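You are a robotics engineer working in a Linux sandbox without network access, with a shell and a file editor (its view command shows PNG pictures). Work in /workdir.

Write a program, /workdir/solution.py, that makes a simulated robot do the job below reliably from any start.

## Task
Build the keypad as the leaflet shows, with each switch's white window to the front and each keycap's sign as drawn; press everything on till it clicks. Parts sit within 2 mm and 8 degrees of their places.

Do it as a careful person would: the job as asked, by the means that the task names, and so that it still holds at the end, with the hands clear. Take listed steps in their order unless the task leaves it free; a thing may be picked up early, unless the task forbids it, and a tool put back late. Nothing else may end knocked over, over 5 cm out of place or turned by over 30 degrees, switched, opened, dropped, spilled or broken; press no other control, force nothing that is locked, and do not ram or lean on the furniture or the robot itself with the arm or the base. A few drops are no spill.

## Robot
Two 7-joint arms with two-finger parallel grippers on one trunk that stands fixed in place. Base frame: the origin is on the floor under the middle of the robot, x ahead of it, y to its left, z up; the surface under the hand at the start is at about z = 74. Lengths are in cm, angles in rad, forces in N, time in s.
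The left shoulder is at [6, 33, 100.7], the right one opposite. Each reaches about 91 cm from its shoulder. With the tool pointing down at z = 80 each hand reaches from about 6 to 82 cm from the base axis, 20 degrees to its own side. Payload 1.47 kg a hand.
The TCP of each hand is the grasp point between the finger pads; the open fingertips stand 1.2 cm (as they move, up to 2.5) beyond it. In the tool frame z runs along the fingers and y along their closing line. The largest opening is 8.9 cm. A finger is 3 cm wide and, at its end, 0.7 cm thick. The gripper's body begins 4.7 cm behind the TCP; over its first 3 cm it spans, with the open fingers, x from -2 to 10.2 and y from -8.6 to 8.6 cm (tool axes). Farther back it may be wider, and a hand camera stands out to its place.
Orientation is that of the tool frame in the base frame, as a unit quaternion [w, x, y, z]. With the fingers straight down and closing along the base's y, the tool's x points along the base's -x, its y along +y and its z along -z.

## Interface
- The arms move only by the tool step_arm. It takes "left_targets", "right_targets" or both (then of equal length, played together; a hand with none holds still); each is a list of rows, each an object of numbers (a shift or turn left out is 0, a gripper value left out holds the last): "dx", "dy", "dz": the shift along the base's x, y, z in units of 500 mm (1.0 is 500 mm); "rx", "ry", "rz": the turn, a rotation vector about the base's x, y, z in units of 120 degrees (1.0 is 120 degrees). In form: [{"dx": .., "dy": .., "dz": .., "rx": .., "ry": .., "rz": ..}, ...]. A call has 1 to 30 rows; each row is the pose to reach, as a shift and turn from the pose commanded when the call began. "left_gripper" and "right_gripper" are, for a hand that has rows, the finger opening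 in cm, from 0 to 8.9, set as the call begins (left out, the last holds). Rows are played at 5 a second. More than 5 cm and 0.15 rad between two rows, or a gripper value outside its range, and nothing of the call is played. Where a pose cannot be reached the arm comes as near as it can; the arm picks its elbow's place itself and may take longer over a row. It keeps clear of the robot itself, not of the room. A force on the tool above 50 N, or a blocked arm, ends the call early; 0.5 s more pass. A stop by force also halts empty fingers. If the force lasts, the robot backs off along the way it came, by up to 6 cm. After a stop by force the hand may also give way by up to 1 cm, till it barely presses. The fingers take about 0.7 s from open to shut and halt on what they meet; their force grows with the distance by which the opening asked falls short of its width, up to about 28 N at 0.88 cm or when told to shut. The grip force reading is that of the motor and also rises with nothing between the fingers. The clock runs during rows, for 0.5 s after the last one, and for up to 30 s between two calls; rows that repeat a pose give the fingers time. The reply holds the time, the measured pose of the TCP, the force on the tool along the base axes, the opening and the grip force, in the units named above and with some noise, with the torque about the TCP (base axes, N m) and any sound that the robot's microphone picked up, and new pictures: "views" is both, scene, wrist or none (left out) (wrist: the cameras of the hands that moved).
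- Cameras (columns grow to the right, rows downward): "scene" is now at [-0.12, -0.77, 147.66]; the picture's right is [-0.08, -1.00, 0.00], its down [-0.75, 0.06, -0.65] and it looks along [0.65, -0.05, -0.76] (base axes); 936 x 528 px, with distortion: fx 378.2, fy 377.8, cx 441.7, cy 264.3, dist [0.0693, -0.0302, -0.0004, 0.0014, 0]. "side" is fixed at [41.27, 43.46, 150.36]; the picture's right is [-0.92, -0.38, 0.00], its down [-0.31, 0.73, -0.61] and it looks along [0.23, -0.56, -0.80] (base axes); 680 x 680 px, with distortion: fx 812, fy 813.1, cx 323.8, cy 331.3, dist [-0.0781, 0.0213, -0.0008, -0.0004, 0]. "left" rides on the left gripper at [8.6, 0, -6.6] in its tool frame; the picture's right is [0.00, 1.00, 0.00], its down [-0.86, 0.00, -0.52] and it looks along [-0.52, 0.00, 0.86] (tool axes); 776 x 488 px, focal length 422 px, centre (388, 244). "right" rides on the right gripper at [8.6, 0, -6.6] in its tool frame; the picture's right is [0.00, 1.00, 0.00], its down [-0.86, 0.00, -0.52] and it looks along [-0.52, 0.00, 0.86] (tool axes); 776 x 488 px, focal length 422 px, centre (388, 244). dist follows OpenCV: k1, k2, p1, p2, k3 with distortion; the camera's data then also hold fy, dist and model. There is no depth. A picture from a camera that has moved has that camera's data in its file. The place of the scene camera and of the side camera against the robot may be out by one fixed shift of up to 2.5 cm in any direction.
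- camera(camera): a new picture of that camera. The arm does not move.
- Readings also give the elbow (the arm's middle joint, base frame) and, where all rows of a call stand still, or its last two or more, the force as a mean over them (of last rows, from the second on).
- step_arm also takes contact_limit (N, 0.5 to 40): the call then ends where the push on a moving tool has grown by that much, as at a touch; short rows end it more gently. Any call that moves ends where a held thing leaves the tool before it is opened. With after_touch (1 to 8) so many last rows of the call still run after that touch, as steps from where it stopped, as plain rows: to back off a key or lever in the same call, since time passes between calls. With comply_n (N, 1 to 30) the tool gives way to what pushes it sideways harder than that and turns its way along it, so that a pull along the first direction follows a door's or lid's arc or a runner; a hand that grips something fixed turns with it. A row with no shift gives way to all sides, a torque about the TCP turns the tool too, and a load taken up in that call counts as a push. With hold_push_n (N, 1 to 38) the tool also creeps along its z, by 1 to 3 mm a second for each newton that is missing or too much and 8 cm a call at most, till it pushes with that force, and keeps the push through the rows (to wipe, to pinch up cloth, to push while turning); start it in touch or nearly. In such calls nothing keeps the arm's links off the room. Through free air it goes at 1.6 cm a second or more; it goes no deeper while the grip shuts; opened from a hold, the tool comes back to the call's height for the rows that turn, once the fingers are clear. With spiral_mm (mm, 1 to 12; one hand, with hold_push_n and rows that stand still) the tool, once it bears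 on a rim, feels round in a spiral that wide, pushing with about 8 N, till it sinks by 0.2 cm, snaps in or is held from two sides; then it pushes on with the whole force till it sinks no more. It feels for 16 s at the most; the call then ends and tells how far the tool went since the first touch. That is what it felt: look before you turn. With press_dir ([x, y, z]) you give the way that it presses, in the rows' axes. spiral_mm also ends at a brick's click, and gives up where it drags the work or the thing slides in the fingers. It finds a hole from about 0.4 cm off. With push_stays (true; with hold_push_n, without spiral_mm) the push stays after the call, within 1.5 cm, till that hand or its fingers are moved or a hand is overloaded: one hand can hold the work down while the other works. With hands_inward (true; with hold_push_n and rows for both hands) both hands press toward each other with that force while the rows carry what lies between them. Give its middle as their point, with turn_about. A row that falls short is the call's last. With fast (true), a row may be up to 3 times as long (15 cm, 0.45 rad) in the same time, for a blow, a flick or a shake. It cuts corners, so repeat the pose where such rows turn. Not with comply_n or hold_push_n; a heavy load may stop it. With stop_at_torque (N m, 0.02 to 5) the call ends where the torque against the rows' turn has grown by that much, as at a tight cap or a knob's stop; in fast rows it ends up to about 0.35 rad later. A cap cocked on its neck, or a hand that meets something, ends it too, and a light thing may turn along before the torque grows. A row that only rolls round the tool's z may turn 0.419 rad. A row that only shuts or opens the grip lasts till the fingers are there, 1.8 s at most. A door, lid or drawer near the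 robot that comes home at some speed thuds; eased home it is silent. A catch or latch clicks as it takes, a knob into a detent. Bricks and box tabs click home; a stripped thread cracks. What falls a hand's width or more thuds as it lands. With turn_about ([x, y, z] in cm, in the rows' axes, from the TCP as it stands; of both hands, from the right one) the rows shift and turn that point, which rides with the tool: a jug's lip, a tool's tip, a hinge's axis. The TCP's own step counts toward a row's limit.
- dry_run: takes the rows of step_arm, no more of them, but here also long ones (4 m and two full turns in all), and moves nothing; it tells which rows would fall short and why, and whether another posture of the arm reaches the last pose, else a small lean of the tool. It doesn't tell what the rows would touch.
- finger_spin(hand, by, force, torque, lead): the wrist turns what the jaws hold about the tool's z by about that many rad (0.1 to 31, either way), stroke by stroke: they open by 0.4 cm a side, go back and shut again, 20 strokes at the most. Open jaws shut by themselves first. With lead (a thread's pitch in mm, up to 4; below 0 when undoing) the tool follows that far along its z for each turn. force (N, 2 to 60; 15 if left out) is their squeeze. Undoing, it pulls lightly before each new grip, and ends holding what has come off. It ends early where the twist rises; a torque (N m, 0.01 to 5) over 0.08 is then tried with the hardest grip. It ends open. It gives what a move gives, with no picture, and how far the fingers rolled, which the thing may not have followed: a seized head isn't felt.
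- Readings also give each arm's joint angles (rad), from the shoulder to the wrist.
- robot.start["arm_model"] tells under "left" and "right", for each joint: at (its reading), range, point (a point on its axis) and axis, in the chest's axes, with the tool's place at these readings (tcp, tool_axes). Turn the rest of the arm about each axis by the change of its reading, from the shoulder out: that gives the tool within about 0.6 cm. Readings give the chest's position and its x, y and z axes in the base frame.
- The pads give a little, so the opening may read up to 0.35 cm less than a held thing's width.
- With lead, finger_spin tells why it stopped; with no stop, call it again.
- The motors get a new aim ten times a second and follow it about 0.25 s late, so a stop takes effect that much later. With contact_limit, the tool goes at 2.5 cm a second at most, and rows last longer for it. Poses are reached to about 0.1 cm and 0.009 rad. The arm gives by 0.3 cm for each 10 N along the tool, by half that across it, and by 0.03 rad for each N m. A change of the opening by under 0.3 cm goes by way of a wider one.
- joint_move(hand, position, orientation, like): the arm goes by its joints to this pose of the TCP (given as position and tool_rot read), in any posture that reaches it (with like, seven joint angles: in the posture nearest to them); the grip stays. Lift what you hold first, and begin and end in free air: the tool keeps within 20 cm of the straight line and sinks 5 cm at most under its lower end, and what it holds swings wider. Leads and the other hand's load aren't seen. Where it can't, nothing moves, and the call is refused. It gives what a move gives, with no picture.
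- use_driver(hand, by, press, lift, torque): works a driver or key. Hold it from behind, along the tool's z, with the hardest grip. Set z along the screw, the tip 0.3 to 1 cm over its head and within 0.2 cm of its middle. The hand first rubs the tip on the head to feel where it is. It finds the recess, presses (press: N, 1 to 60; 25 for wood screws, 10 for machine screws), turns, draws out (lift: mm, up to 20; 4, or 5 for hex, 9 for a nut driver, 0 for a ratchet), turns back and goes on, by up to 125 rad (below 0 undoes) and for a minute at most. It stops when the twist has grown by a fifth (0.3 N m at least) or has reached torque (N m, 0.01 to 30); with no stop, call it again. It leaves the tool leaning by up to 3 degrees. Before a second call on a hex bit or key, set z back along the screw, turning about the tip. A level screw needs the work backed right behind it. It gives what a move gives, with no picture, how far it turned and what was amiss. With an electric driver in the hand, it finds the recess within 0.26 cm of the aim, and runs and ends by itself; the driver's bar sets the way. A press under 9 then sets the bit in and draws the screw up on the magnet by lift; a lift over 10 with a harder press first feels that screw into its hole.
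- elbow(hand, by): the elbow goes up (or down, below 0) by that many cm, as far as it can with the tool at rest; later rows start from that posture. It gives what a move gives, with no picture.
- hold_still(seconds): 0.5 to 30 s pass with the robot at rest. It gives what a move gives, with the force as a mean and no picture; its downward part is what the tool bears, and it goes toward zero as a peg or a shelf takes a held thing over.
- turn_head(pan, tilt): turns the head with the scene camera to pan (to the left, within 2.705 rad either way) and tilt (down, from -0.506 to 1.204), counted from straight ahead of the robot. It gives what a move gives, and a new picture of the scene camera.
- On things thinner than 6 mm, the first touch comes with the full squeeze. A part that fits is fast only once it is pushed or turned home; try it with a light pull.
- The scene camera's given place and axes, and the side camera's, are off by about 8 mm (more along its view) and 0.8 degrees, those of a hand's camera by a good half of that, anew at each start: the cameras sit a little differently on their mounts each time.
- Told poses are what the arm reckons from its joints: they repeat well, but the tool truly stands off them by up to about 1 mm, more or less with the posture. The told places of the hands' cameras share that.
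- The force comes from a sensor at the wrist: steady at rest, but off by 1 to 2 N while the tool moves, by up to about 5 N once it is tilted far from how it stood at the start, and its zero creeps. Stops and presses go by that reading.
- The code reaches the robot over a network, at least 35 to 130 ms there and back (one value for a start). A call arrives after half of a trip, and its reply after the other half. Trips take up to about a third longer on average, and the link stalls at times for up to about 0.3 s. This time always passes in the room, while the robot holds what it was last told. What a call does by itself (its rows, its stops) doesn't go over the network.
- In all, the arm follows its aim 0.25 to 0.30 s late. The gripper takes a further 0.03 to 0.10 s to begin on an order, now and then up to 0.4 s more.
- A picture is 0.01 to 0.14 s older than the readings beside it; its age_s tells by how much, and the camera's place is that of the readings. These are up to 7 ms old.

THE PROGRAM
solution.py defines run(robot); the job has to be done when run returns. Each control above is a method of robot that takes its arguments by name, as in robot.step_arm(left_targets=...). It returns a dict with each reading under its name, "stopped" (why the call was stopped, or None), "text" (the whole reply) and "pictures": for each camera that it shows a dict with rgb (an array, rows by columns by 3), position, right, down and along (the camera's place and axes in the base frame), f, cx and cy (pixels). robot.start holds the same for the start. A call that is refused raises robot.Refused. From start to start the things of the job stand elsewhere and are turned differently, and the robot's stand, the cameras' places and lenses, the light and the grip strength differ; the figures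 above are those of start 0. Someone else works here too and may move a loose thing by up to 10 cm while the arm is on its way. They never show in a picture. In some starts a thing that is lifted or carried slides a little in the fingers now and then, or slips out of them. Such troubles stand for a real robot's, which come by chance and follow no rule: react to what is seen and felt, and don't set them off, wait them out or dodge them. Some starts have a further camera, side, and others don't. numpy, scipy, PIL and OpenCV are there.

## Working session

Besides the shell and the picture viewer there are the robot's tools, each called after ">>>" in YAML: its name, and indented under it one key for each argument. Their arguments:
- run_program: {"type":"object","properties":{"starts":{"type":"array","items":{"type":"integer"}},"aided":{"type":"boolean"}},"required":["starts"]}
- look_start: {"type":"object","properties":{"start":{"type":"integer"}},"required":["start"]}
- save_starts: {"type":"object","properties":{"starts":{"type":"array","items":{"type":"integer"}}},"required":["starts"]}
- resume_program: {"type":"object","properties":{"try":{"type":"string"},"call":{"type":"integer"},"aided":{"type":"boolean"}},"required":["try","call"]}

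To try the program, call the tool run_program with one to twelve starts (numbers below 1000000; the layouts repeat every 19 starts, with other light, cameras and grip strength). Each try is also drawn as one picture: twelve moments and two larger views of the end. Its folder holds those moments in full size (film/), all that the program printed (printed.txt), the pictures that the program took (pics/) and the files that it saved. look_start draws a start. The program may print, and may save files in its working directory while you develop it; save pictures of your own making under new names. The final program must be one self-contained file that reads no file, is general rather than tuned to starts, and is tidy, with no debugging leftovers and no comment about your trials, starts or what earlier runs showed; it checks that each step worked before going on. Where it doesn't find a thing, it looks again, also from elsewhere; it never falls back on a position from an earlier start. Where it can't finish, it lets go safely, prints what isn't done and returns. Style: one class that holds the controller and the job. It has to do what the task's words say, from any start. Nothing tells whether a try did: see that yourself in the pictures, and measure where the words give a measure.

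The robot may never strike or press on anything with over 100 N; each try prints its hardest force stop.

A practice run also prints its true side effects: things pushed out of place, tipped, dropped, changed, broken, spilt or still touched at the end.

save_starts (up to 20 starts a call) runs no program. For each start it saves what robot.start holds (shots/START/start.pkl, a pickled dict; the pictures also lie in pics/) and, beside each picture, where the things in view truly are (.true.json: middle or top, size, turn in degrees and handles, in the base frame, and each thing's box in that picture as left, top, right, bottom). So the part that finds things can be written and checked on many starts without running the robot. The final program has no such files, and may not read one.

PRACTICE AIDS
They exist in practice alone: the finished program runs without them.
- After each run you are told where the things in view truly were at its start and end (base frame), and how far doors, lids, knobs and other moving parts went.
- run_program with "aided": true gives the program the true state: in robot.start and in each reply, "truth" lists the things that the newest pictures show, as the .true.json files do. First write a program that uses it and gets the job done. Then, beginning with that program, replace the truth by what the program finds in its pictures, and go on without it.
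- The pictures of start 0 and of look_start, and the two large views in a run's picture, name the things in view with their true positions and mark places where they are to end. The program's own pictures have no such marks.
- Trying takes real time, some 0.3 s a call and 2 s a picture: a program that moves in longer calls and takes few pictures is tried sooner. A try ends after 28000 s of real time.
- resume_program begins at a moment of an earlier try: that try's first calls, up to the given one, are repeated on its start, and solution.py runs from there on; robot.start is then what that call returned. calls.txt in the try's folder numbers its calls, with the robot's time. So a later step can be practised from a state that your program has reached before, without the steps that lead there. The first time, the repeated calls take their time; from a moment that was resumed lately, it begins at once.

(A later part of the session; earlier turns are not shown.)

```bash
cd /workdir && cat src/e_planning.py
```

```text
# ---------------------------------------------------------------- room, reach and grasps
# The room is a map of heights.  Arrays of tool poses are judged all at once.

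CELL, MAP_CORNER, MAP_SIZE = 0.1, np.array([25.0, -60.0]), (750, 1200)
SHOULDER = np.array([6.0, 33.0, 100.7])
ARM_LENGTH, WRIST_BEHIND, WRIST_ASIDE = 64.9, 24.7, 7.6
LEANS = DEG * np.r_[-180:180:15, np.outer([-1, 1], [5, 10, 22, 68, 112]).ravel()]


def cells(points):
    index = ((points[..., :2] - MAP_CORNER) / CELL + 0.5).astype(int)
    return np.clip(index[..., 0], 0, MAP_SIZE[0] - 1), np.clip(index[..., 1], 0, MAP_SIZE[1] - 1)


def stamped(heights, things):
    """The map with these posed models on it."""
    faces = []
    for shape, pose in things:
        points = moved(pose, shape.points)
        faces += [points[slice(*shape.spans[k])] for k in np.flatnonzero(shape.normals @ pose[2, :3] > 0.1)]
    layer = np.zeros_like(heights)
    for face in sorted(faces, key=lambda face: face[:, 2].max()):
        corners = (face[:, :2] - MAP_CORNER)[:, ::-1] / CELL * 16
        cv2.fillConvexPoly(layer, corners.astype("i4"), float(face[:, 2].max()), shift=4)
    return np.maximum(heights, layer)


def widened(heights, margin):
    return cv2.dilate(heights, np.ones((2 * round(margin / CELL) + 1,) * 2, "u1"))


def obstacle_map(points, ground):
    """Heights of the larger clusters that stand on the ground; what is behind a tall one counts as tall."""
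    points = points[points[:, 2] > ground[cells(points)] + 1.3]
    points = points[cKDTree(points).query_ball_point(points, 0.7, return_length=True) >= 20]
    voxels = tuple(((points - points.min(0, initial=1e3)) / 1.2).astype(int).T)
    filled = np.zeros([1 + axis.max(initial=0) for axis in voxels], bool)
    filled[voxels] = True
    cluster = ndimage.label(filled, np.ones((3, 3, 3)))[0][voxels]
    standing = np.isin(cluster, cluster[points[:, 2] < ground.min() + 12])
    points = points[standing & (np.bincount(cluster)[cluster] > 50)]
    heights = np.zeros_like(ground)
    np.maximum.at(heights, cells(points), points[:, 2])
    heights = cv2.morphologyEx(widened(heights, 0.2), cv2.MORPH_CLOSE, np.ones((31, 31), "u1"))
    return np.maximum(heights, np.maximum.accumulate(heights * (heights > ground.min() + 7)))


def clearance(heights, poses, points):
    """For each pose, how high above the map the lowest of the points is."""
    world = points @ poses[:, :3, :3].transpose(0, 2, 1) + poses[:, None, :3, 3]
    return (world[..., 2] - heights[cells(world)]).min(1)


def hand_points(narrow, wide):
    """Points on the outside of a hand whose fingers move between these two openings."""
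    end = [(0, 0), (0.4, 0), (0.8, 0), (1.2, 0), (1.41, 0.09), (1.5, 0.3), (1.5, 0.8), (1.5, 1.5), (1.5, 2.6)]
    finger = [(x, y, up) for x, up in end for y in (narrow / 2, wide / 2 + 0.2, wide / 2 + 0.72)]
    finger += [(x, wide / 2 + 1.41, up) for x, up in ((0, 0.7), (0.5, 0.9), (0.75, 1.4), (0.75, 2.6))]
    finger += [(1.5, wide / 2 + 2.1, 4.1), (2, max(5.5, wide / 2 + 4.2), 7.1)]
    finger = np.array(finger) * [1, 1, -1] + tip_depth(narrow) * Z
    camera = grid([2, 5, 8, 10.7], [-2.8, 0, 2.8], [-4.7, -9])
    housing = [circle(np.interp(back, (7.7, 19, 25), (5.4, 6, 7)), -back) for back in np.linspace(7.7, 25, 12)]
    quarters = [finger * [x, y, 1] for x, y in product((-1, 1), repeat=2)]
    return np.unique(np.vstack([*quarters, camera, *housing]), axis=0)


def posture(side, tools):
    """The reach that the arm has left, how far its wrist is wound, and the way back along it.

    The winding is the angle from the way back to the hand's camera.  It cannot pass through zero.
    """
    x, z = tools[..., :3, 0], tools[..., :3, 2]
    back = SHOULDER * [1, side, 1] - tools[..., :3, 3] + WRIST_BEHIND * z
    along = (back * z).sum(-1)
    slack = ARM_LENGTH - np.hypot(along, length(back - along[..., None] * z) - WRIST_ASIDE)
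    upright = x[..., :2] + z[..., :2] * (x[..., 2] / (1.000001 - z[..., 2]))[..., None]
    bearing = np.arctan2(back[..., 1], back[..., 0]) % (2 * np.pi)
    winding = side * (np.arctan2(upright[..., 1], upright[..., 0]) - bearing) % (2 * np.pi)
    return slack, winding, bearing


def strain(side, tools):
    """What these tool poses cost the arm; infinite where it cannot take them."""
    slack, winding, bearing = posture(side, tools)
    free = np.pi - abs(winding - np.pi)
    outward = -tools[..., 0, 2] * np.cos(bearing) - tools[..., 1, 2] * np.sin(bearing)
    cost = 0.15 * np.maximum(3.5 - slack, 0) ** 2 + 0.04 * winding + 2 * np.maximum(0.5 - free, 0)
    cost += 5 * np.maximum(outward - 0.55, 0)
    return np.where((slack > 1.2) & (free > 0.25), cost, np.inf)


def attitude(yaw, pitch):
    """The tool pointing down with its camera toward the robot, then pitched and yawed."""
    return turn(yaw * Z) @ turn((np.pi + pitch) * Y)


def route(side, corners, stride):
    """Tool poses along the corners in steps that a row may make, turning the way the wrist can."""
    def numbers(pose):
        _, winding, bearing = posture(side, pose)
        axis = np.cross(-Z, pose[:3, 2])
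        swing = unit(axis) * np.arctan2(length(axis), -pose[2, 2])
        return np.r_[origin(pose), swing, bearing + side * winding - np.pi]

    steps = [numbers(corners[0])]
    for corner in corners[1:]:
        change = numbers(corner) - steps[-1]
        count = np.ceil(max(length(change[:3]) / stride, length(change[3:]) / 0.125) - 1e-3)
        steps += list(steps[-1] + np.outer(np.arange(1, count + 1) / max(count, 1), change))
    return [shift(step[:3]) @ turn(step[3:6]) @ attitude(step[6], 0) for step in steps[1:] or steps]


def raised(tool, height):
    """The tool drawn upward so that its pads slide along what lies between them."""
    return shift(height * unit(Z - tool[2, 1] * tool[:3, 1])) @ tool


def fingertip_poses(point):
    """Tool poses in which a corner of the shut fingertips bears on a point from above."""
    tools = []
    for yaw, pitch in DEG * grid(np.arange(0, 360, 15), [-40, -30, -20, -10, 10, 20, 30, 40]):
        tool = attitude(yaw, pitch)
        tools.append(shift(point - moved(tool, [-1.3 * np.sign(pitch), 0, tip_depth(0)])) @ tool)
    return np.array(tools)


def best_push(points, others, everything):
    """The arm, start pose and stroke of a fingertip push that brings a part to more room, if any.

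    The part is given by its points, and the room by its heights without the part and with it.
    """
    low, high = points.min(0), points.max(0)
    centre, fingers, options = (low + high) / 2, hand_points(0, 0), []
    room = ndimage.distance_transform_edt(others < low[2] + 0.35) * CELL
    for tool in fingertip_poses(0 * X):
        way = unit(-tool[:3, 2] * [1, 1, 0])
        track = centre + np.outer(np.arange(1, 8, 0.5), way)
        cost = (0.1 * length(track - centre) - np.minimum(room[cells(track)], 3)
                + (others[cells(track)] < low[2] - 0.35) + 0.4 * np.maximum(track[:, 0] - 70, 0))
        cost[np.minimum.accumulate(room[cells(track)]) < min(room[cells(centre)], 0.9) - 0.2] = np.inf
        rear = centre + way * ((points - centre) @ way).min()
        for gap, aside, height in product((0.6, 1.0, 1.5), (-0.4, 0, 0.4), (low[2] + 0.3, high[2] - 0.45)):
            start = shift([*(rear - gap * way + aside * np.cross(way, Z))[:2], height]) @ tool
            total = cost.min() + 0.2 * gap + abs(aside) + 0.4 * (height - low[2]) + tool[2, 2]
            stroke = track[np.argmin(cost)] - centre + gap * way
            options += [(total + strain(side, start), arm, start, stroke) for arm, side in enumerate((1, -1))]
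    for cost, arm, start, stroke in sorted(options, key=first):
        if np.isfinite(cost) and clearance(everything, start[None], fingers)[0] > 0.12:
            path = np.array([shift(share * stroke) @ start for share in np.linspace(0, 1, 12)])
            if clearance(others, path, fingers).min() > 0.12 and np.isfinite(strain(1 - 2 * arm, path)).all():
                return arm, start, stroke
    return None


def grip(axis, width, widest, half, low, high, least=0.24):
    """All grasps that close along one axis of a part and cover at least that share of its flanks."""
    flank = grid(np.linspace(-half, half, 13), np.linspace(low, high, 9)) @ [np.cross(axis, Z), Z]
    tools, costs = [], []
    for closing, lean in product((axis, -axis), LEANS):
        frame = np.eye(4)
        frame[:3, :3] = turn(lean * closing)[:3, :3] @ np.c_[np.cross(closing, -Z), closing, -Z]
        x, _, z = (flank @ frame[:3, :3]).T
        places = grid(x.mean() + np.arange(-1.6, 1.7, 0.2), np.arange(z.min() + 0.4, z.max() + 0.25, 0.08))
        touched = (np.clip((1.4 - abs(x - places[:, :1])) / 0.2, 0, 1)
                   * np.clip((places[:, 1:] - 0.05 - z) / 0.15, 0, 1)).mean(1)
        for (across, tip), share in zip(places[touched > least], touched[touched > least]):
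            tools.append(frame @ shift([across, 0, tip - tip_depth(width)]))
            costs.append(-1.2 * np.log(share) + 0.1 * abs(across - x.mean()))
    opening = widest + 0.8
    return Record(tools=np.array(tools), costs=np.array(costs), width=width, widest=widest,
                  opening=opening, points=hand_points(width, opening))


def grasp_costs(grips, pose, heights, steepest):
    """What each grasp of a part in this pose costs each arm."""
    tight, roomy = heights
    columns = []
    for one in grips:
        tools = pose @ one.tools
        lean = np.arccos(np.clip(-tools[:, 2, 2], -1, 1))
        cost = np.full((2, len(tools)), np.inf)
        live = np.flatnonzero((lean < steepest) & (abs(tools[:, 2, 1]) < 0.6))
        cost[:, live] = [strain(side, tools[live]) for side in (1, -1)]
        tips = one.points[one.points[:, 2] > 1.5]
        for points in (tips[::7], one.points):
            blocked = clearance(tight, tools[live], points) < 0.1
            cost[:, live[blocked]] = np.inf
            live = live[~blocked]
        crowded = np.clip((0.28 - clearance(roomy, tools[live], tips)) / 0.18, 0, 1)
        cost[:, live] += 0.6 * crowded + 2.2 * lean[live] ** 2 + 0.7 * lean[live]
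        columns.append(cost)
    return np.hstack(columns)


def first_leg(own_costs, sources, goals, stops):
    """The start of the cheapest way from a source to a goal, by way of up to three stops.

    Each place has the costs of all grasps there.  A part that lies on its side or back must come
    to a stop where its top can be seen.  Returns the cost of the whole way, then the first leg's
    source, arm, grasp and end.
    """
    ends, to_go = goals + stops, np.r_[np.zeros(len(goals)), np.full(len(stops), np.inf)]

    def barred(place):
        return len(goals) * int(tilt(place.pose) > 1)

    for _ in range(4):
        onward = np.array([end.costs + own_costs + rest for end, rest in zip(ends, to_go)])
        leg = {skip: onward[skip:].min(0, initial=np.inf) for skip in (0, len(goals))}
        to_go[len(goals):] = [(stop.costs + leg[barred(stop)]).min() + 2.0 for stop in stops]
    whole = np.array([source.costs + leg[barred(source)] for source in sources])
    number, arm, grasp = np.unravel_index(np.argmin(whole), whole.shape)
    onward[:barred(sources[number])] = np.inf
    return whole.min(), sources[number], arm, grasp, ends[np.argmin(onward[:, arm, grasp])]


def kind_of(name, shape, colour, grips, rests, seat_height, entry, count=1, **special):
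    """A kind of part.  Its home is `seat_height` over the plate; it meets its seat `entry` above that.

    Between two grasps it may be let go in one of the `rests`: a direction of the part that points
    down, and a height over the ground.  It is the same after any of its `turns`.
    """
    fields = {"likely": stable_poses(shape), "turns": [SAME], "sliding": SLIDING, **special}
    any_way = fields["likely"] + [lying(shape, down) for down in all_round(72)]
    return Record(name=name, shape=shape, colour=np.array(colour, float), grips=grips, count=count,
                  rests=[shift(height * Z) @ lying(shape, unit(down)) for down, height in rests],
                  any_way=[shift(-moved(pose, shape.middle)) @ pose for pose in any_way],
                  seat_height=seat_height, entry=entry, **fields)


SIDES = [X, -X, Y, -Y]
CAP_GRIPS = [grip(axis, 1.78, 1.8, 0.8, 0.05, 0.95) for axis in (X, Y)]
CAP_RESTS = [(-Z, 0), *[(0.5 * side - Z, 0) for side in SIDES], *[(side, 0.3) for side in SIDES]]
SWITCHES = kind_of("switch", SWITCH, STEM_RED,
                   [grip(X, 1.4, 1.57, 0.6, 0.08, 0.62), grip(Y, 1.36, 1.57, 0.6, 0.08, 0.62)],
                   [(side - 0.28 * Z, 0) for side in SIDES], 0, 0.5, 8)
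SCREENS = kind_of("screen", SCREEN, BOARD_BLUE,
                  [grip(Y, 4.0, 4.2, 0.9, 0.05, 0.95, 0.1), grip(X, 2.0, 2.2, 1.9, 0.05, 0.95, 0.2)],
                  [(-0.5 * X - Z, 0), (-Z, 0), (X, 0.3), (-X, 0.3)], 0, 0.7)
CAPS = [kind_of(name, keycap_model(*look), look[0], CAP_GRIPS, CAP_RESTS, 0.6, 0.42)
        for name, look in KEYCAPS.items()]
KNOBS = kind_of("knob", KNOB, STEEL, [grip(X, 2.2, 2.3, 0.3, 0.1, 1.35)],
                [(-Z, 0), (0.5 * Y - Z, 0), (-0.5 * Y - Z, 0), (Y, 0), (-Y, 0)], 0.27, 1.0, 2,
                likely=[lying(KNOB, Y), lying(KNOB, Z)], sliding=[*SLIDING[:5], 1e-4],
                turns=[turn(angle * Z) for angle in np.arange(12) * 15 * DEG])
KINDS = [SWITCHES, SCREENS, *CAPS, KNOBS]
```

```bash
cd /workdir && sed -n 1,520p src/f_robot.py
```

```text
# ---------------------------------------------------------------- the robot

EASY_POSTURE = [0.58, 0.4, -0.3, 1.36, 0.19, 1.64, -2.87]
OPEN = 8.9
TOLERANCE = [0.2, 0.2, 8 * DEG]
TIME_LIMIT = 6000

# What a failed step raises, and what a picture with nothing to measure in it may raise.
TROUBLE = (RuntimeError, ValueError, IndexError, cv2.error)

# How well a part's pose is known: roughly, from one clear view of it upright, from three sides.
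GUESSED, SEEN, EXAMINED = range(3)


class KeypadBuilder:
    """Finds the kit, then fills the body's seats in the leaflet's order.

    A step that does not work out raises RuntimeError.  The robot then frees its hands, looks
    again and plans anew.
    """

    def __init__(self, robot):
        self.robot, self.state, self.snaps = robot, robot.start, 0
        self.hands = [Record(name=name, side=side, held=None, parked=False, mount=np.zeros(6), gain=1)
                      for name, side in (("left", 1), ("right", -1))]
        for hand in self.hands:
            hand.camera = inverse(self.tool(hand)) @ self.camera_pose(robot.start["pictures"][hand.name])
        self.ground = np.full(MAP_SIZE, TABLE, "f4")
        self.obstacles = np.zeros(MAP_SIZE, "f4")
        self.body = self.tray = None
        self.fixtures, self.parts, self.failed_tools, self.blanks = [], [], [], []
        order = [(SWITCHES, place) for place in HOLES] + [(SCREENS, SCREEN_PLACE)]
        order += [(CAPS[k], HOLES[k]) for k in (3, 2, 1, 0, 7, 6, 5, 4)] + [(KNOBS, place) for place in SHAFTS]
        self.seats = [Record(kind=kind, own=shift([*place, kind.seat_height]), part=None, askew=False)
                      for kind, place in order]

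    # ------------------------------------------------------------ moving

    def call(self, control, **arguments):
        """Uses a control, and keeps count of the parts that snapped in and did not pop out again."""
        try:
            reply = getattr(self.robot, control)(**arguments)
        except self.robot.Refused as refusal:
            raise RuntimeError(f"{control} was refused: {refusal}") from refusal
        self.state = {**self.state, **reply}
        heard = " ".join(line for line in reply["text"].splitlines() if line.startswith("heard"))
        self.snaps += heard.count("snap") - heard.count("pop")

    def tool(self, hand):
        w, *vector = self.state[hand.name + "_tool_rot"]
        return shift(self.state[hand.name + "_position"]) @ turn(Rotation.from_quat([*vector, w]).as_rotvec())

    def force(self, hand):
        return np.array(self.state[hand.name + "_force"])

    def width(self, hand):
        return self.state[hand.name + "_gripper_width"]

    def play(self, hand, poses, opening=None, **options):
        """Moves through the poses; returns whether the hand got through them without a stop."""
        if opening is not None:
            options[hand.name + "_gripper"] = float(opening)
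        for k in range(0, len(poses), 22):
            start = self.tool(hand)
            steps = [difference(start, pose) / np.repeat([50, 120 * DEG], 3) for pose in poses[k:k + 22]]
            rows = [dict(zip(("dx", "dy", "dz", "rx", "ry", "rz"), step.tolist())) for step in steps]
            self.call("step_arm", **{hand.name + "_targets": rows}, **options)
            if hand.held and self.width(hand) < hand.held.grip.width - 0.5:
                self.forget(hand.held.part)
                hand.held = None
                raise RuntimeError("the part slipped out of the fingers")
            if "passed its limit" in self.state["text"]:
                raise RuntimeError(f"the {hand.name} hand ran into something")
            if self.state["stopped"] or "out of reach" in self.state["text"]:
                return False
        return True

    def go(self, hand, goal, stride, **options):
        return self.play(hand, route(hand.side, [self.tool(hand), goal], stride), **options)

    def set_fingers(self, hand, opening):
        self.play(hand, [self.tool(hand)], opening)

    def travel(self, hand, goal, opening=None):
        """Goes to a pose; an arm that has wound itself up on the way is unwound and tries again."""
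        hand.parked = False
        for last_try in (False, True):
            arrived = self.play(hand, self.way(hand, goal, opening) + [goal], opening)
            if arrived and length(difference(self.tool(hand), goal) * np.repeat([1, 10], 3)) < 0.8:
                return
            if last_try or self.state["stopped"]:
                raise RuntimeError(f"the {hand.name} hand did not get where it was sent")
            tool, home = self.tool(hand), np.array([50, 16 * hand.side, TABLE + 26])
            for at in ([*origin(tool)[:2], home[2]], home):
                self.go(hand, placed(self.tool(hand), np.array(at)), 3.0)
            self.unwind(hand, shift(home) @ attitude(0.6 * hand.side, 0))

    def way(self, hand, goal, opening):
        """The tool poses of the way to a goal that needs the least lift over the room."""
        start, width = self.tool(hand), self.width(hand)
        points = hand_points(*sorted([width, opening or width]))
        if hand.held:
            points = np.vstack([points, moved(hand.held.pose, hand.held.part.kind.shape.points)])
        heights, ways = widened(self.heights(hand.held and hand.held.part), 0.6), []
        stride = 3.0 if hand.held else 4.5
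        aside = (origin(start) + origin(goal)) / 2 - 9 * X
        for detour, vias in ((0, []), (2, [placed(start, origin(goal))]), (2, [placed(goal, origin(start))]),
                             (4, [placed(start, aside), placed(goal, aside)])):
            path = np.array([start, *route(hand.side, [start, *vias, goal], 1.0)])
            level = max((path[:, 2, 3] - clearance(heights, path, points)).max() + 0.9, path[:, 2, 3].min())
            corners = [shift(max(level - pose[2, 3], 0) * Z) @ pose for pose in (start, *vias, goal)]
            path = route(hand.side, [start, *corners, goal], stride)
            ways.append((level + detour + 50 * max(0.3 - posture(hand.side, np.array(path))[0].min(), 0), path))
        return min(ways, key=first)[1]

    def park(self, hand):
        if not hand.parked:
            self.travel(hand, shift([42, 33 * hand.side, TABLE + 29]) @ attitude(0.6 * hand.side, 0))
            hand.parked = True

    def make_room_for(self, hand):
        self.park(self.hands[hand.side > 0])

    def unwind(self, hand, pose):
        """Goes to a high pose by the joints, so that elbow and wrist are in an easy posture."""
        *vector, w = Rotation.from_matrix(pose[:3, :3]).as_quat().tolist()
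        self.call("joint_move", hand=hand.name, position=origin(pose).tolist(), orientation=[w, *vector],
                  like=EASY_POSTURE)

    # ------------------------------------------------------------ seeing

    @staticmethod
    def camera_pose(picture):
        axes = np.column_stack([picture[name] for name in ("right", "down", "along")])
        return shift(picture["position"]) @ turn(Rotation.from_matrix(axes).as_rotvec())

    def look(self, hand):
        self.call("camera", camera=hand.name)
        picture = self.state["pictures"][hand.name]
        told = self.camera_pose(picture)
        view = Record(hand=hand, raw=picture["rgb"], f=picture["f"], told=told, width=self.width(hand),
                      centre=np.array([picture["cx"], picture["cy"]]) - 0.5, tool=told @ inverse(hand.camera))
        return self.corrected(view)

    @staticmethod
    def corrected(view):
        """The view with its camera's mounting error and colour cast taken out."""
        view.pose, view.rgb = view.told @ nudged(SAME, view.hand.mount), view.raw.astype("f4") * view.hand.gain
        view.hidden = cover(view, [(shape, view.tool @ pose) for pose in finger_poses(view.width)
                                   for shape in (FINGER, KNUCKLE)])
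        return view

    def look_at(self, hand, target, distance, winding, pitch=10 * DEG):
        """Looks at a point from a free pose near that distance, winding of the wrist and pitch."""
        bearing = posture(hand.side, shift(target) @ attitude(0, 0))[2] - np.pi
        options = grid(np.arange(-6, 7) * 0.25, np.arange(-30, 21, 10) * DEG, [1, 1.2, 1.5])
        tools = []
        for aside, lean, scale in options:
            tool = attitude(bearing + hand.side * (winding + aside), lean)
            tools.append(shift(target - moved(tool @ hand.camera, distance * scale * Z)) @ tool)
        tools = np.array(tools)
        cost = strain(hand.side, tools) + abs(options - [0, pitch, 1]) @ [1, 1.5, 2]
        cost[clearance(widened(self.heights(), 1.5), tools, hand_points(0, OPEN)) < 4] = np.inf
        if not np.isfinite(cost.min()):
            raise RuntimeError("there is no free place to look from")
        self.travel(hand, tools[np.argmin(cost)], None if hand.held else OPEN)
        return self.look(hand)

    def things(self, parts):
        """The posed models of the fixtures and these parts."""
        return ([(fixture.shape, fixture.pose) for fixture in self.fixtures]
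                + [(part.kind.shape, part.pose) for part in parts])

    def heights(self, without=None):
        others = [part for part in self.parts if part is not without]
        return stamped(np.maximum(self.ground, self.obstacles), self.things(others))

    def floor(self):
        """The heights of everything that a part may lie on."""
        return stamped(self.ground, self.things([]))

    def lying_parts(self):
        return [part for part in self.parts if not any(hand.held and hand.held.part is part for hand in self.hands)]

    def riders(self, fixture):
        """The parts that sit on a fixture."""
        half = fixture.shape.points.max(0)[:2]
        return [part for part in self.lying_parts()
                if (abs(origin(inverse(fixture.pose) @ part.pose)[:2]) < half).all()]

    def follow(self, fixture, view, radius=0):
        """Measures a fixture's pose anew, if need be searching that far round; its parts go with it."""
        riders = self.riders(fixture)
        things = [(fixture.shape, SAME)] + [(part.kind.shape, inverse(fixture.pose) @ part.pose) for part in riders]
        sigmas = [0.5, 0.5, 0.1, 0.002, 0.002, 0.05]
        pose, share = fit([view], things, fixture.pose, sigmas, (16, 6, 3, 2))
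        if share < 0.62:
            starts = [shift(0.25 * way) @ fixture.pose for way in (X, -X, Y, -Y, 0.6 * Z, -0.6 * Z)]
            if share < 0.55 and radius:
                seeds = [nudged(fixture.pose, np.r_[0, 0, 0, angle * Z]) for angle in np.arange(-9, 10) * 5 * DEG]
                starts.append(recognise([view], things, seeds, area(radius, 0.22), sigmas)[1])
            fits = [(pose, share)] + [fit([view], things, start, sigmas) for start in starts]
            pose, share = max(fits, key=itemgetter(1))
        log("   follow", "body" if fixture is self.body else "tray", difference(fixture.pose, pose), share)  #D
        if share < 0.45:
            return False
        pose = levelled(pose)
        for part in riders:
            part.pose = pose @ inverse(fixture.pose) @ part.pose
        fixture.pose = pose
        return True

    def survey(self):
        """Sweeps the bench with both hand cameras, if need be from several places, and maps it."""
        for ahead in (48, 40, 56, 46):
            try:
                views = [view for hand in self.hands for view in self.sweep(hand, ahead)]
                views += self.find_body(views, ahead)
                self.map_bench([self.corrected(view) for view in views])
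                return
            except TROUBLE as trouble:
                print(f"{trouble}; looking again")
                log("SURVEY TROUBLE", trouble)  #D
                for hand in self.hands:
                    self.park(hand)
        raise RuntimeError("the kit could not be found")

    def find_body(self, views, ahead):
        """Finds the body in a sweep and calibrates the hand cameras on it; returns the views this took."""
        for hand, own in zip(self.hands, (views[:2], views[4:6])):
            hand.mount, hand.gain = np.zeros(6), white_balance(np.vstack([view.raw for view in own]))
            hand.mount = mount_from_fingers(self.corrected(own[0]))
        downward = [self.corrected(view) for view in views[:2] + views[4:6]]
        score, body = self.find_fixture(BODY, downward, [ahead + 12, 0, TABLE + MAT_HEIGHT + BODY_HEIGHT])
        log("body", score, difference(SAME, body))  #D
        if score < 0.55:
            raise RuntimeError("the keypad's body is not to be seen")
        self.body, measured, close = Record(shape=BODY, pose=body), [], []
        self.fixtures = [self.body]
        for hand in self.hands:
            self.make_room_for(hand)
            close += [self.look_at(hand, origin(body), 21, winding) for winding in (0.5, 2.0)]
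            own = [view for view in downward + close if view.hand is hand]
            hand.mount, pose, shares = calibrate(own, hand.mount, body)
            log("calibrated", hand.name, hand.mount, difference(SAME, pose), shares)  #D
            if shares.min() < 0.55:
                raise RuntimeError(f"the {hand.name} camera's pictures of the body do not agree")
            measured.append(difference(SAME, pose) * [1, 1, 1, 0, 0, 1])
        self.body.pose = nudged(SAME, np.mean(measured, axis=0))
        return close

    def map_bench(self, views):
        """Finds the mat, the tray, the screen's holder, the parts and what is in the way."""
        downward, mat = views[:2] + views[4:6], self.body.pose[2, 3] - BODY_HEIGHT
        self.ground = stamped(np.full(MAP_SIZE, mat - MAT_HEIGHT, "f4"), [find_mat(downward, self.body.pose)])
        self.fixtures = [self.body]
        for shape, height in ((TRAY, TRAY_HEIGHT), (HOLDER, 0.95)):
            score, pose = self.find_fixture(shape, downward, [*origin(self.body.pose)[:2], mat + height])
            log("fixture", score, difference(SAME, pose))  #D
            if score > 0.55:
                self.fixtures.append(Record(shape=shape, pose=pose))
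        self.tray = next((fixture for fixture in self.fixtures if fixture.shape is TRAY), None)
        self.map_obstacles(views[:8])
        self.notice(downward, thorough=False)
        self.notice(views, thorough=True)
        self.map_obstacles(views[:8])

    def map_obstacles(self, views):
        """Maps from stereo pairs whatever is not part of the kit."""
        views = [masked(view, self.things(self.parts)) for view in views]
        self.obstacles = obstacle_map(np.vstack(list(map(stereo, views[::2], views[1::2]))), self.floor())

    def sweep(self, hand, ahead):
        """Two stereo pairs from high up: one looking down, one looking ahead."""
        views = []
        for aside, pitch in ((12, 12), (19, 12), (17, -22), (11, -22)):
            tool = attitude(0.1 * hand.side, pitch * DEG)
            tool = shift([ahead, aside * hand.side, TABLE + 36] - origin(tool @ hand.camera)) @ tool
            if views:
                self.travel(hand, tool, OPEN)
            else:
                self.unwind(hand, tool)
                self.play(hand, [tool], OPEN)
            views.append(self.look(hand))
        return views

    @staticmethod
    def find_fixture(shape, views, near):
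        seeds, best = turned_about([SAME], near, 48), (0.0, SAME)
        for view in views:
            if best[0] < 0.8:
                found = recognise([view], [(shape, SAME)], seeds, area(30, 0.2), [0.5, 0.5, 0.3, 0.003, 0.003, 0.1])
                best = max(best, found, key=first)
        return best[0], levelled(best[1])

    def notice(self, views, thorough):
        """Searches the views for the parts that are not known yet; the surest finds come first."""
        for kinds in (KINDS[:-1], [KNOBS]):
            found = []
            for view, least in [*product(views, [0.8]), (None, 0.33 if thorough else 0.6)]:
                for kind in filter(self.missing, kinds if view else ()):
                    found += self.candidates(view, kind, thorough or kind is SCREENS)
                for score, part in sorted(found, key=first, reverse=True):
                    if score > least and self.missing(part.kind) and self.is_vacant(middle_of(part)):
                        log("   noticed", part.kind.name, score, part.trust, difference(SAME, part.pose))  #D
                        self.parts.append(part)
                        patch = widened(stamped(0 * self.ground, [(part.kind.shape, part.pose)]), 1.3)
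                        self.obstacles[self.obstacles < patch + 1.5] = 0

    def candidates(self, view, kind, thorough):
        """What in a view may be a missing part, with its score; what was a blank before counts less."""
        floor, support, room = self.floor(), stamped(self.ground, self.things(self.lying_parts())), self.heights()
        levels = np.arange(support.max(), support.min() - 0.1, -0.1)
        view = masked(view, [(part.kind.shape, part.pose) for part in self.lying_parts()
                             if part.kind is kind or not part.seated])
        top = overhead(view, np.array([*view.pose[:2, 3] + 10 * view.pose[:2, 2], levels[-1] + 1.7]), 42, 5)
        count = self.missing(kind) + 3
        spots = blobs(top, kind.colour, 1.5 if kind is SWITCHES else 3, count)
        if kind is KNOBS:
            spots = np.vstack([discs(top, 5.5, count + 3), spots])
        elif kind is SWITCHES and thorough:
            spots = np.vstack([spots, blobs(top, np.array(BLACK), 3, count)])
        for spot in spots:
            ray = np.array([on_level(top, spot, level + 0.9) for level in levels]) - 0.9 * Z
            at = ray[np.argmax(ray[:, 2] - 0.1 <= support[cells(ray)])]
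            at[2] = support[cells(at)]
            sight = np.linspace(at + 4 * Z, origin(view.pose), 60)
            reach = length([at[0], abs(at[1])] - SHOULDER[:2])
            if reach < 84 and (sight[:, 2] > room[cells(sight)]).all():
                doubt = 0.1 * (not in_view(view, at + Z, int(12 * kind.shape.radius)))
                doubt += 0.2 * sum(other is kind and length(blank - at) < 2 for other, blank in self.blanks)
                upright = turned_about([SAME], at, 1 if kind is KNOBS else 24)
                score, pose = identify([view], kind, upright, kind.sliding)
                plain = score - doubt > 0.68 and at[2] == floor[cells(at)] and kind is not SCREENS
                if thorough and score < 0.78:
                    other = identify([view], kind, turned_about(kind.likely, at, 18), TUMBLING)
                    if other[0] > score + 0.03:
                        score, pose, plain = *other, False
                yield score - doubt, Record(kind=kind, pose=pose, seated=False, trust=SEEN if plain else GUESSED)

    @staticmethod
    def loose(kind, parts):
        return [part for part in parts if part.kind is kind and not part.seated]

    def forget(self, part):
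        self.parts = [other for other in self.parts if other is not part]

    def missing(self, kind):
        return kind.count - sum(part.kind is kind for part in self.parts)

    def is_vacant(self, points):
        return np.all([length(middle_of(part) - points) > 0.9 for part in self.lying_parts()], axis=0)

    def overlook(self, target, *stance):
        """Looks at a place with the nearer hand and follows the fixtures that it sees."""
        hand = next((hand for hand in self.hands if hand.held), self.hands[int(target[1] < 0)])
        self.make_room_for(hand)
        view = self.look_at(hand, target, *stance)
        if hand.held:
            view = masked(view, [(hand.held.part.kind.shape, view.tool @ hand.held.pose)])
        for fixture in self.fixtures:
            if in_view(view, origin(fixture.pose)):
                self.follow(fixture, view, 13)
        return view

    def review(self, target, distance, winding):
        """Looks at a place, and brings all that is known about it up to date."""
        view = self.overlook(target, distance, winding)
        for part in self.lying_parts():
            if not part.seated and part.trust != GUESSED and in_view(view, origin(part.pose)):
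                if not self.confirm(part, view, 0.5):
                    log("   gone", part.kind.name, origin(part.pose))  #D
                    self.forget(part)
        self.notice([view], thorough=True)

    @staticmethod
    def confirm(part, view, least):
        """Whether the view shows a part near its known place with that score; corrects its pose."""
        seeds = [part.pose]
        if part.trust == SEEN and part.kind is not KNOBS:
            seeds += turned_about([SAME], origin(part.pose))
        score, pose = identify([view], part.kind, seeds, part.kind.sliding)
        if least > 0.5: log("   seen", score, difference(part.pose, pose))  #D
        found = score > least - 0.14 * (part.kind is KNOBS)
        if found:
            part.pose = pose
        return found

    def examine(self, part):
        """Looks at a part from three sides to learn how it lies; forgets it if it is not there."""
        at, views = middle_of(part), []
        for winding in np.array([0.5, 2.3, 4.1]) + 0.6 * (len(self.blanks) % 3):
            with suppress(RuntimeError):
                views.append(self.overlook(at, 17, winding, 0))
        self.forget(part)
        twins = [(other.kind.shape, other.pose) for other in self.lying_parts() if other.kind is part.kind]
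        views = [masked(view, twins) for view in views]
        room, spots = self.heights(), at + area(1.8, lifts=np.arange(-2, 2.6, 0.15))
        highest = widened(room, 1.2) + 0.4 + 0.6 * part.kind.shape.radius
        supported = (spots[:, 2] > room[cells(spots)]) & (spots[:, 2] < highest[cells(spots)])
        spots = spots[supported & self.is_vacant(spots)]
        if views and len(spots):
            seeds = turned_about(part.kind.any_way, at, 16)
            score, part.pose = identify(views, part.kind, seeds, TUMBLING, spots - at, 16)
            log("   examined", part.kind.name, score, len(views), middle_of(part), "was", at, "tilt", tilt(part.pose) / DEG)  #D
            if score > 0.48 and self.is_vacant(middle_of(part)):
                part.trust = EXAMINED
                self.parts.append(part)
                return
        self.blanks.append((part.kind, at))

    def examine_guesses(self, kind):
        for part in self.loose(kind, self.lying_parts()):
            if part.trust == GUESSED:
                self.examine(part)

    def search_for(self, kind):
        """Looks over the bench from several sides until all parts of a kind are known."""
        places = [(0, 0), (-3, -14), (-3, 14), (-14, 0), (10, 0), (8, -22), (8, 22), (-14, -22), (-14, 22)]
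        self.examine_guesses(kind)
        for winding, place in product((0.6, 2.0), places):
            if self.missing(kind):
                with suppress(RuntimeError):
                    self.review(origin(self.body.pose) + [*place, -BODY_HEIGHT], 27, winding)
                self.examine_guesses(kind)

    # ------------------------------------------------------------ planning

    def next_parts(self, kind):
        """The parts of a kind to choose from; one that lies on the body has to go first."""
        parts = self.loose(kind, self.riders(self.body)) or self.loose(kind, self.parts)
        if not parts:
            raise RuntimeError(f"no {kind.name} is to be seen")
        return parts

    def plan(self, seat):
        """The next leg toward filling a seat, if there is one: part, hand, grasp and where to put it."""
        kind, parts = seat.kind, self.next_parts(seat.kind)
        own_costs = np.concatenate([one.costs for one in kind.grips])
        tools = np.vstack([one.tools for one in kind.grips])
        grips = [one for one in kind.grips for _ in one.costs]

        def judged(places, without):
            heights = self.heights(without)
            heights = widened(heights, 0.1), widened(heights, 0.3)
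            for place in places:
                place.costs = grasp_costs(kind.grips, place.pose, heights, steepest)
                place.costs += self.bad_experience(place.pose, tools)
            return places

        alone, most_tilt = parts[0] if len(parts) == 1 else None, max(tilt(part.pose) for part in parts) + 0.35
        for steepest, bound in ((32 * DEG, 3.5), (71 * DEG, np.inf)):
            sources = [source for part in parts for source in judged(
                [Record(part=part, turn=spin, pose=part.pose @ spin) for spin in kind.turns], part)]
            goals = judged([self.place_on(self.body, seat.own @ spin) for spin in kind.turns], alone)
            stops = judged(self.resting_places(kind, alone, most_tilt), alone) if bound == np.inf else []
            cost, source, arm, grasp, end = first_leg(own_costs, sources, goals, stops)
            if cost < bound:
                log("plan", kind.name, self.hands[arm].name, "cost", cost, "from", origin(source.pose), tilt(source.pose) / DEG,  #D
                    "to", origin(end.pose), tilt(end.pose) / DEG, "leans",  #D
                    *[tilt(p.pose @ tools[grasp] @ turn(np.pi * X)) / DEG for p in (source, end)], "own", own_costs[grasp])  #D
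                return Record(part=source.part, hand=self.hands[arm], grip=grips[grasp],
                              grasp=source.turn @ tools[grasp],
                              end=self.place_on(end.base, end.own @ inverse(source.turn)))
        return None

    def bad_experience(self, pose, grasps):
        """A cost for each arm on the grasps that lead to tool poses like those that did not work."""
        costs = np.zeros((2, len(grasps)))
        for hand, failed in self.failed_tools:
            apart = length((grasps - inverse(pose) @ failed)[:, :3].reshape(-1, 12) * ([3, 3, 3, 0.7] * 3))
            costs[int(hand.side < 0)] += 2 * np.exp(-apart ** 2)
        return costs

    @staticmethod
    def place_on(base, own):
        return Record(base=base, own=own, pose=base.pose @ own if base else own)

    def free_spot(self, without):
        """The roomiest place on the mat that both hands reach."""
        mat = np.median(self.ground[self.ground > self.ground.min()])
        uneven = abs(self.heights(without) - mat) > 0.05
        room = ndimage.distance_transform_edt(~uneven[::3, ::3]) * 3 * CELL
        spots = MAP_CORNER + grid(*map(np.arange, room.shape)) * 3 * CELL
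        reach = np.maximum(*[length(spots - SHOULDER[:2] * [1, side]) for side in (1, -1)])
        cost = np.maximum(reach - 66, 0) - 3 * np.minimum(room.ravel(), 4.5) + 0.01 * reach
        return np.r_[spots[np.argmin(cost)], mat]

    def resting_places(self, kind, without, most_tilt):
        """Where a part can be put down between two grasps: on the free mat, or in the tray."""
        poses = [pose for pose in kind.rests if tilt(pose) < most_tilt]
        places = [self.place_on(None, pose) for pose in turned_about(poses, self.free_spot(without), 8)]
        heights = widened(self.heights(without), 0.9)
        for pocket in POCKETS if kind is SWITCHES and self.tray else ():
            if heights[cells(moved(self.tray.pose, [*pocket, 0]))] < self.tray.pose[2, 3] + 0.1:
                places += [self.place_on(self.tray, own) for own in turned_about([SAME], [*pocket, 0], 4)]
        return places

    # ------------------------------------------------------------ handling

    def settle_at(self, hand, goal):
        """Feels its way down to a pose and makes up for what the arm fell short by."""
        self.go(hand, goal, 0.5, contact_limit=4)
        for _ in range(2):
            off = difference(self.tool(hand), goal)
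            log("      settle", -off)  #D
            if self.state["stopped"] or abs(off[:3]).max() < 0.08:
                break
            self.play(hand, [nudged(self.tool(hand), 0.7 * off)], contact_limit=4)
        return self.tool(hand)[2, 3] < goal[2, 3] + 0.18

    def take(self, leg):
        """Picks up the leg's part; returns False if it lies otherwise than planned."""
        hand, part = leg.hand, leg.part
        self.make_room_for(hand)
        self.travel(hand, raised(part.pose @ leg.grasp, 3.0), leg.grip.opening)
        view, planned = self.look(hand), part.pose
        if self.tray and any(rider is part for rider in self.riders(self.tray)):
```

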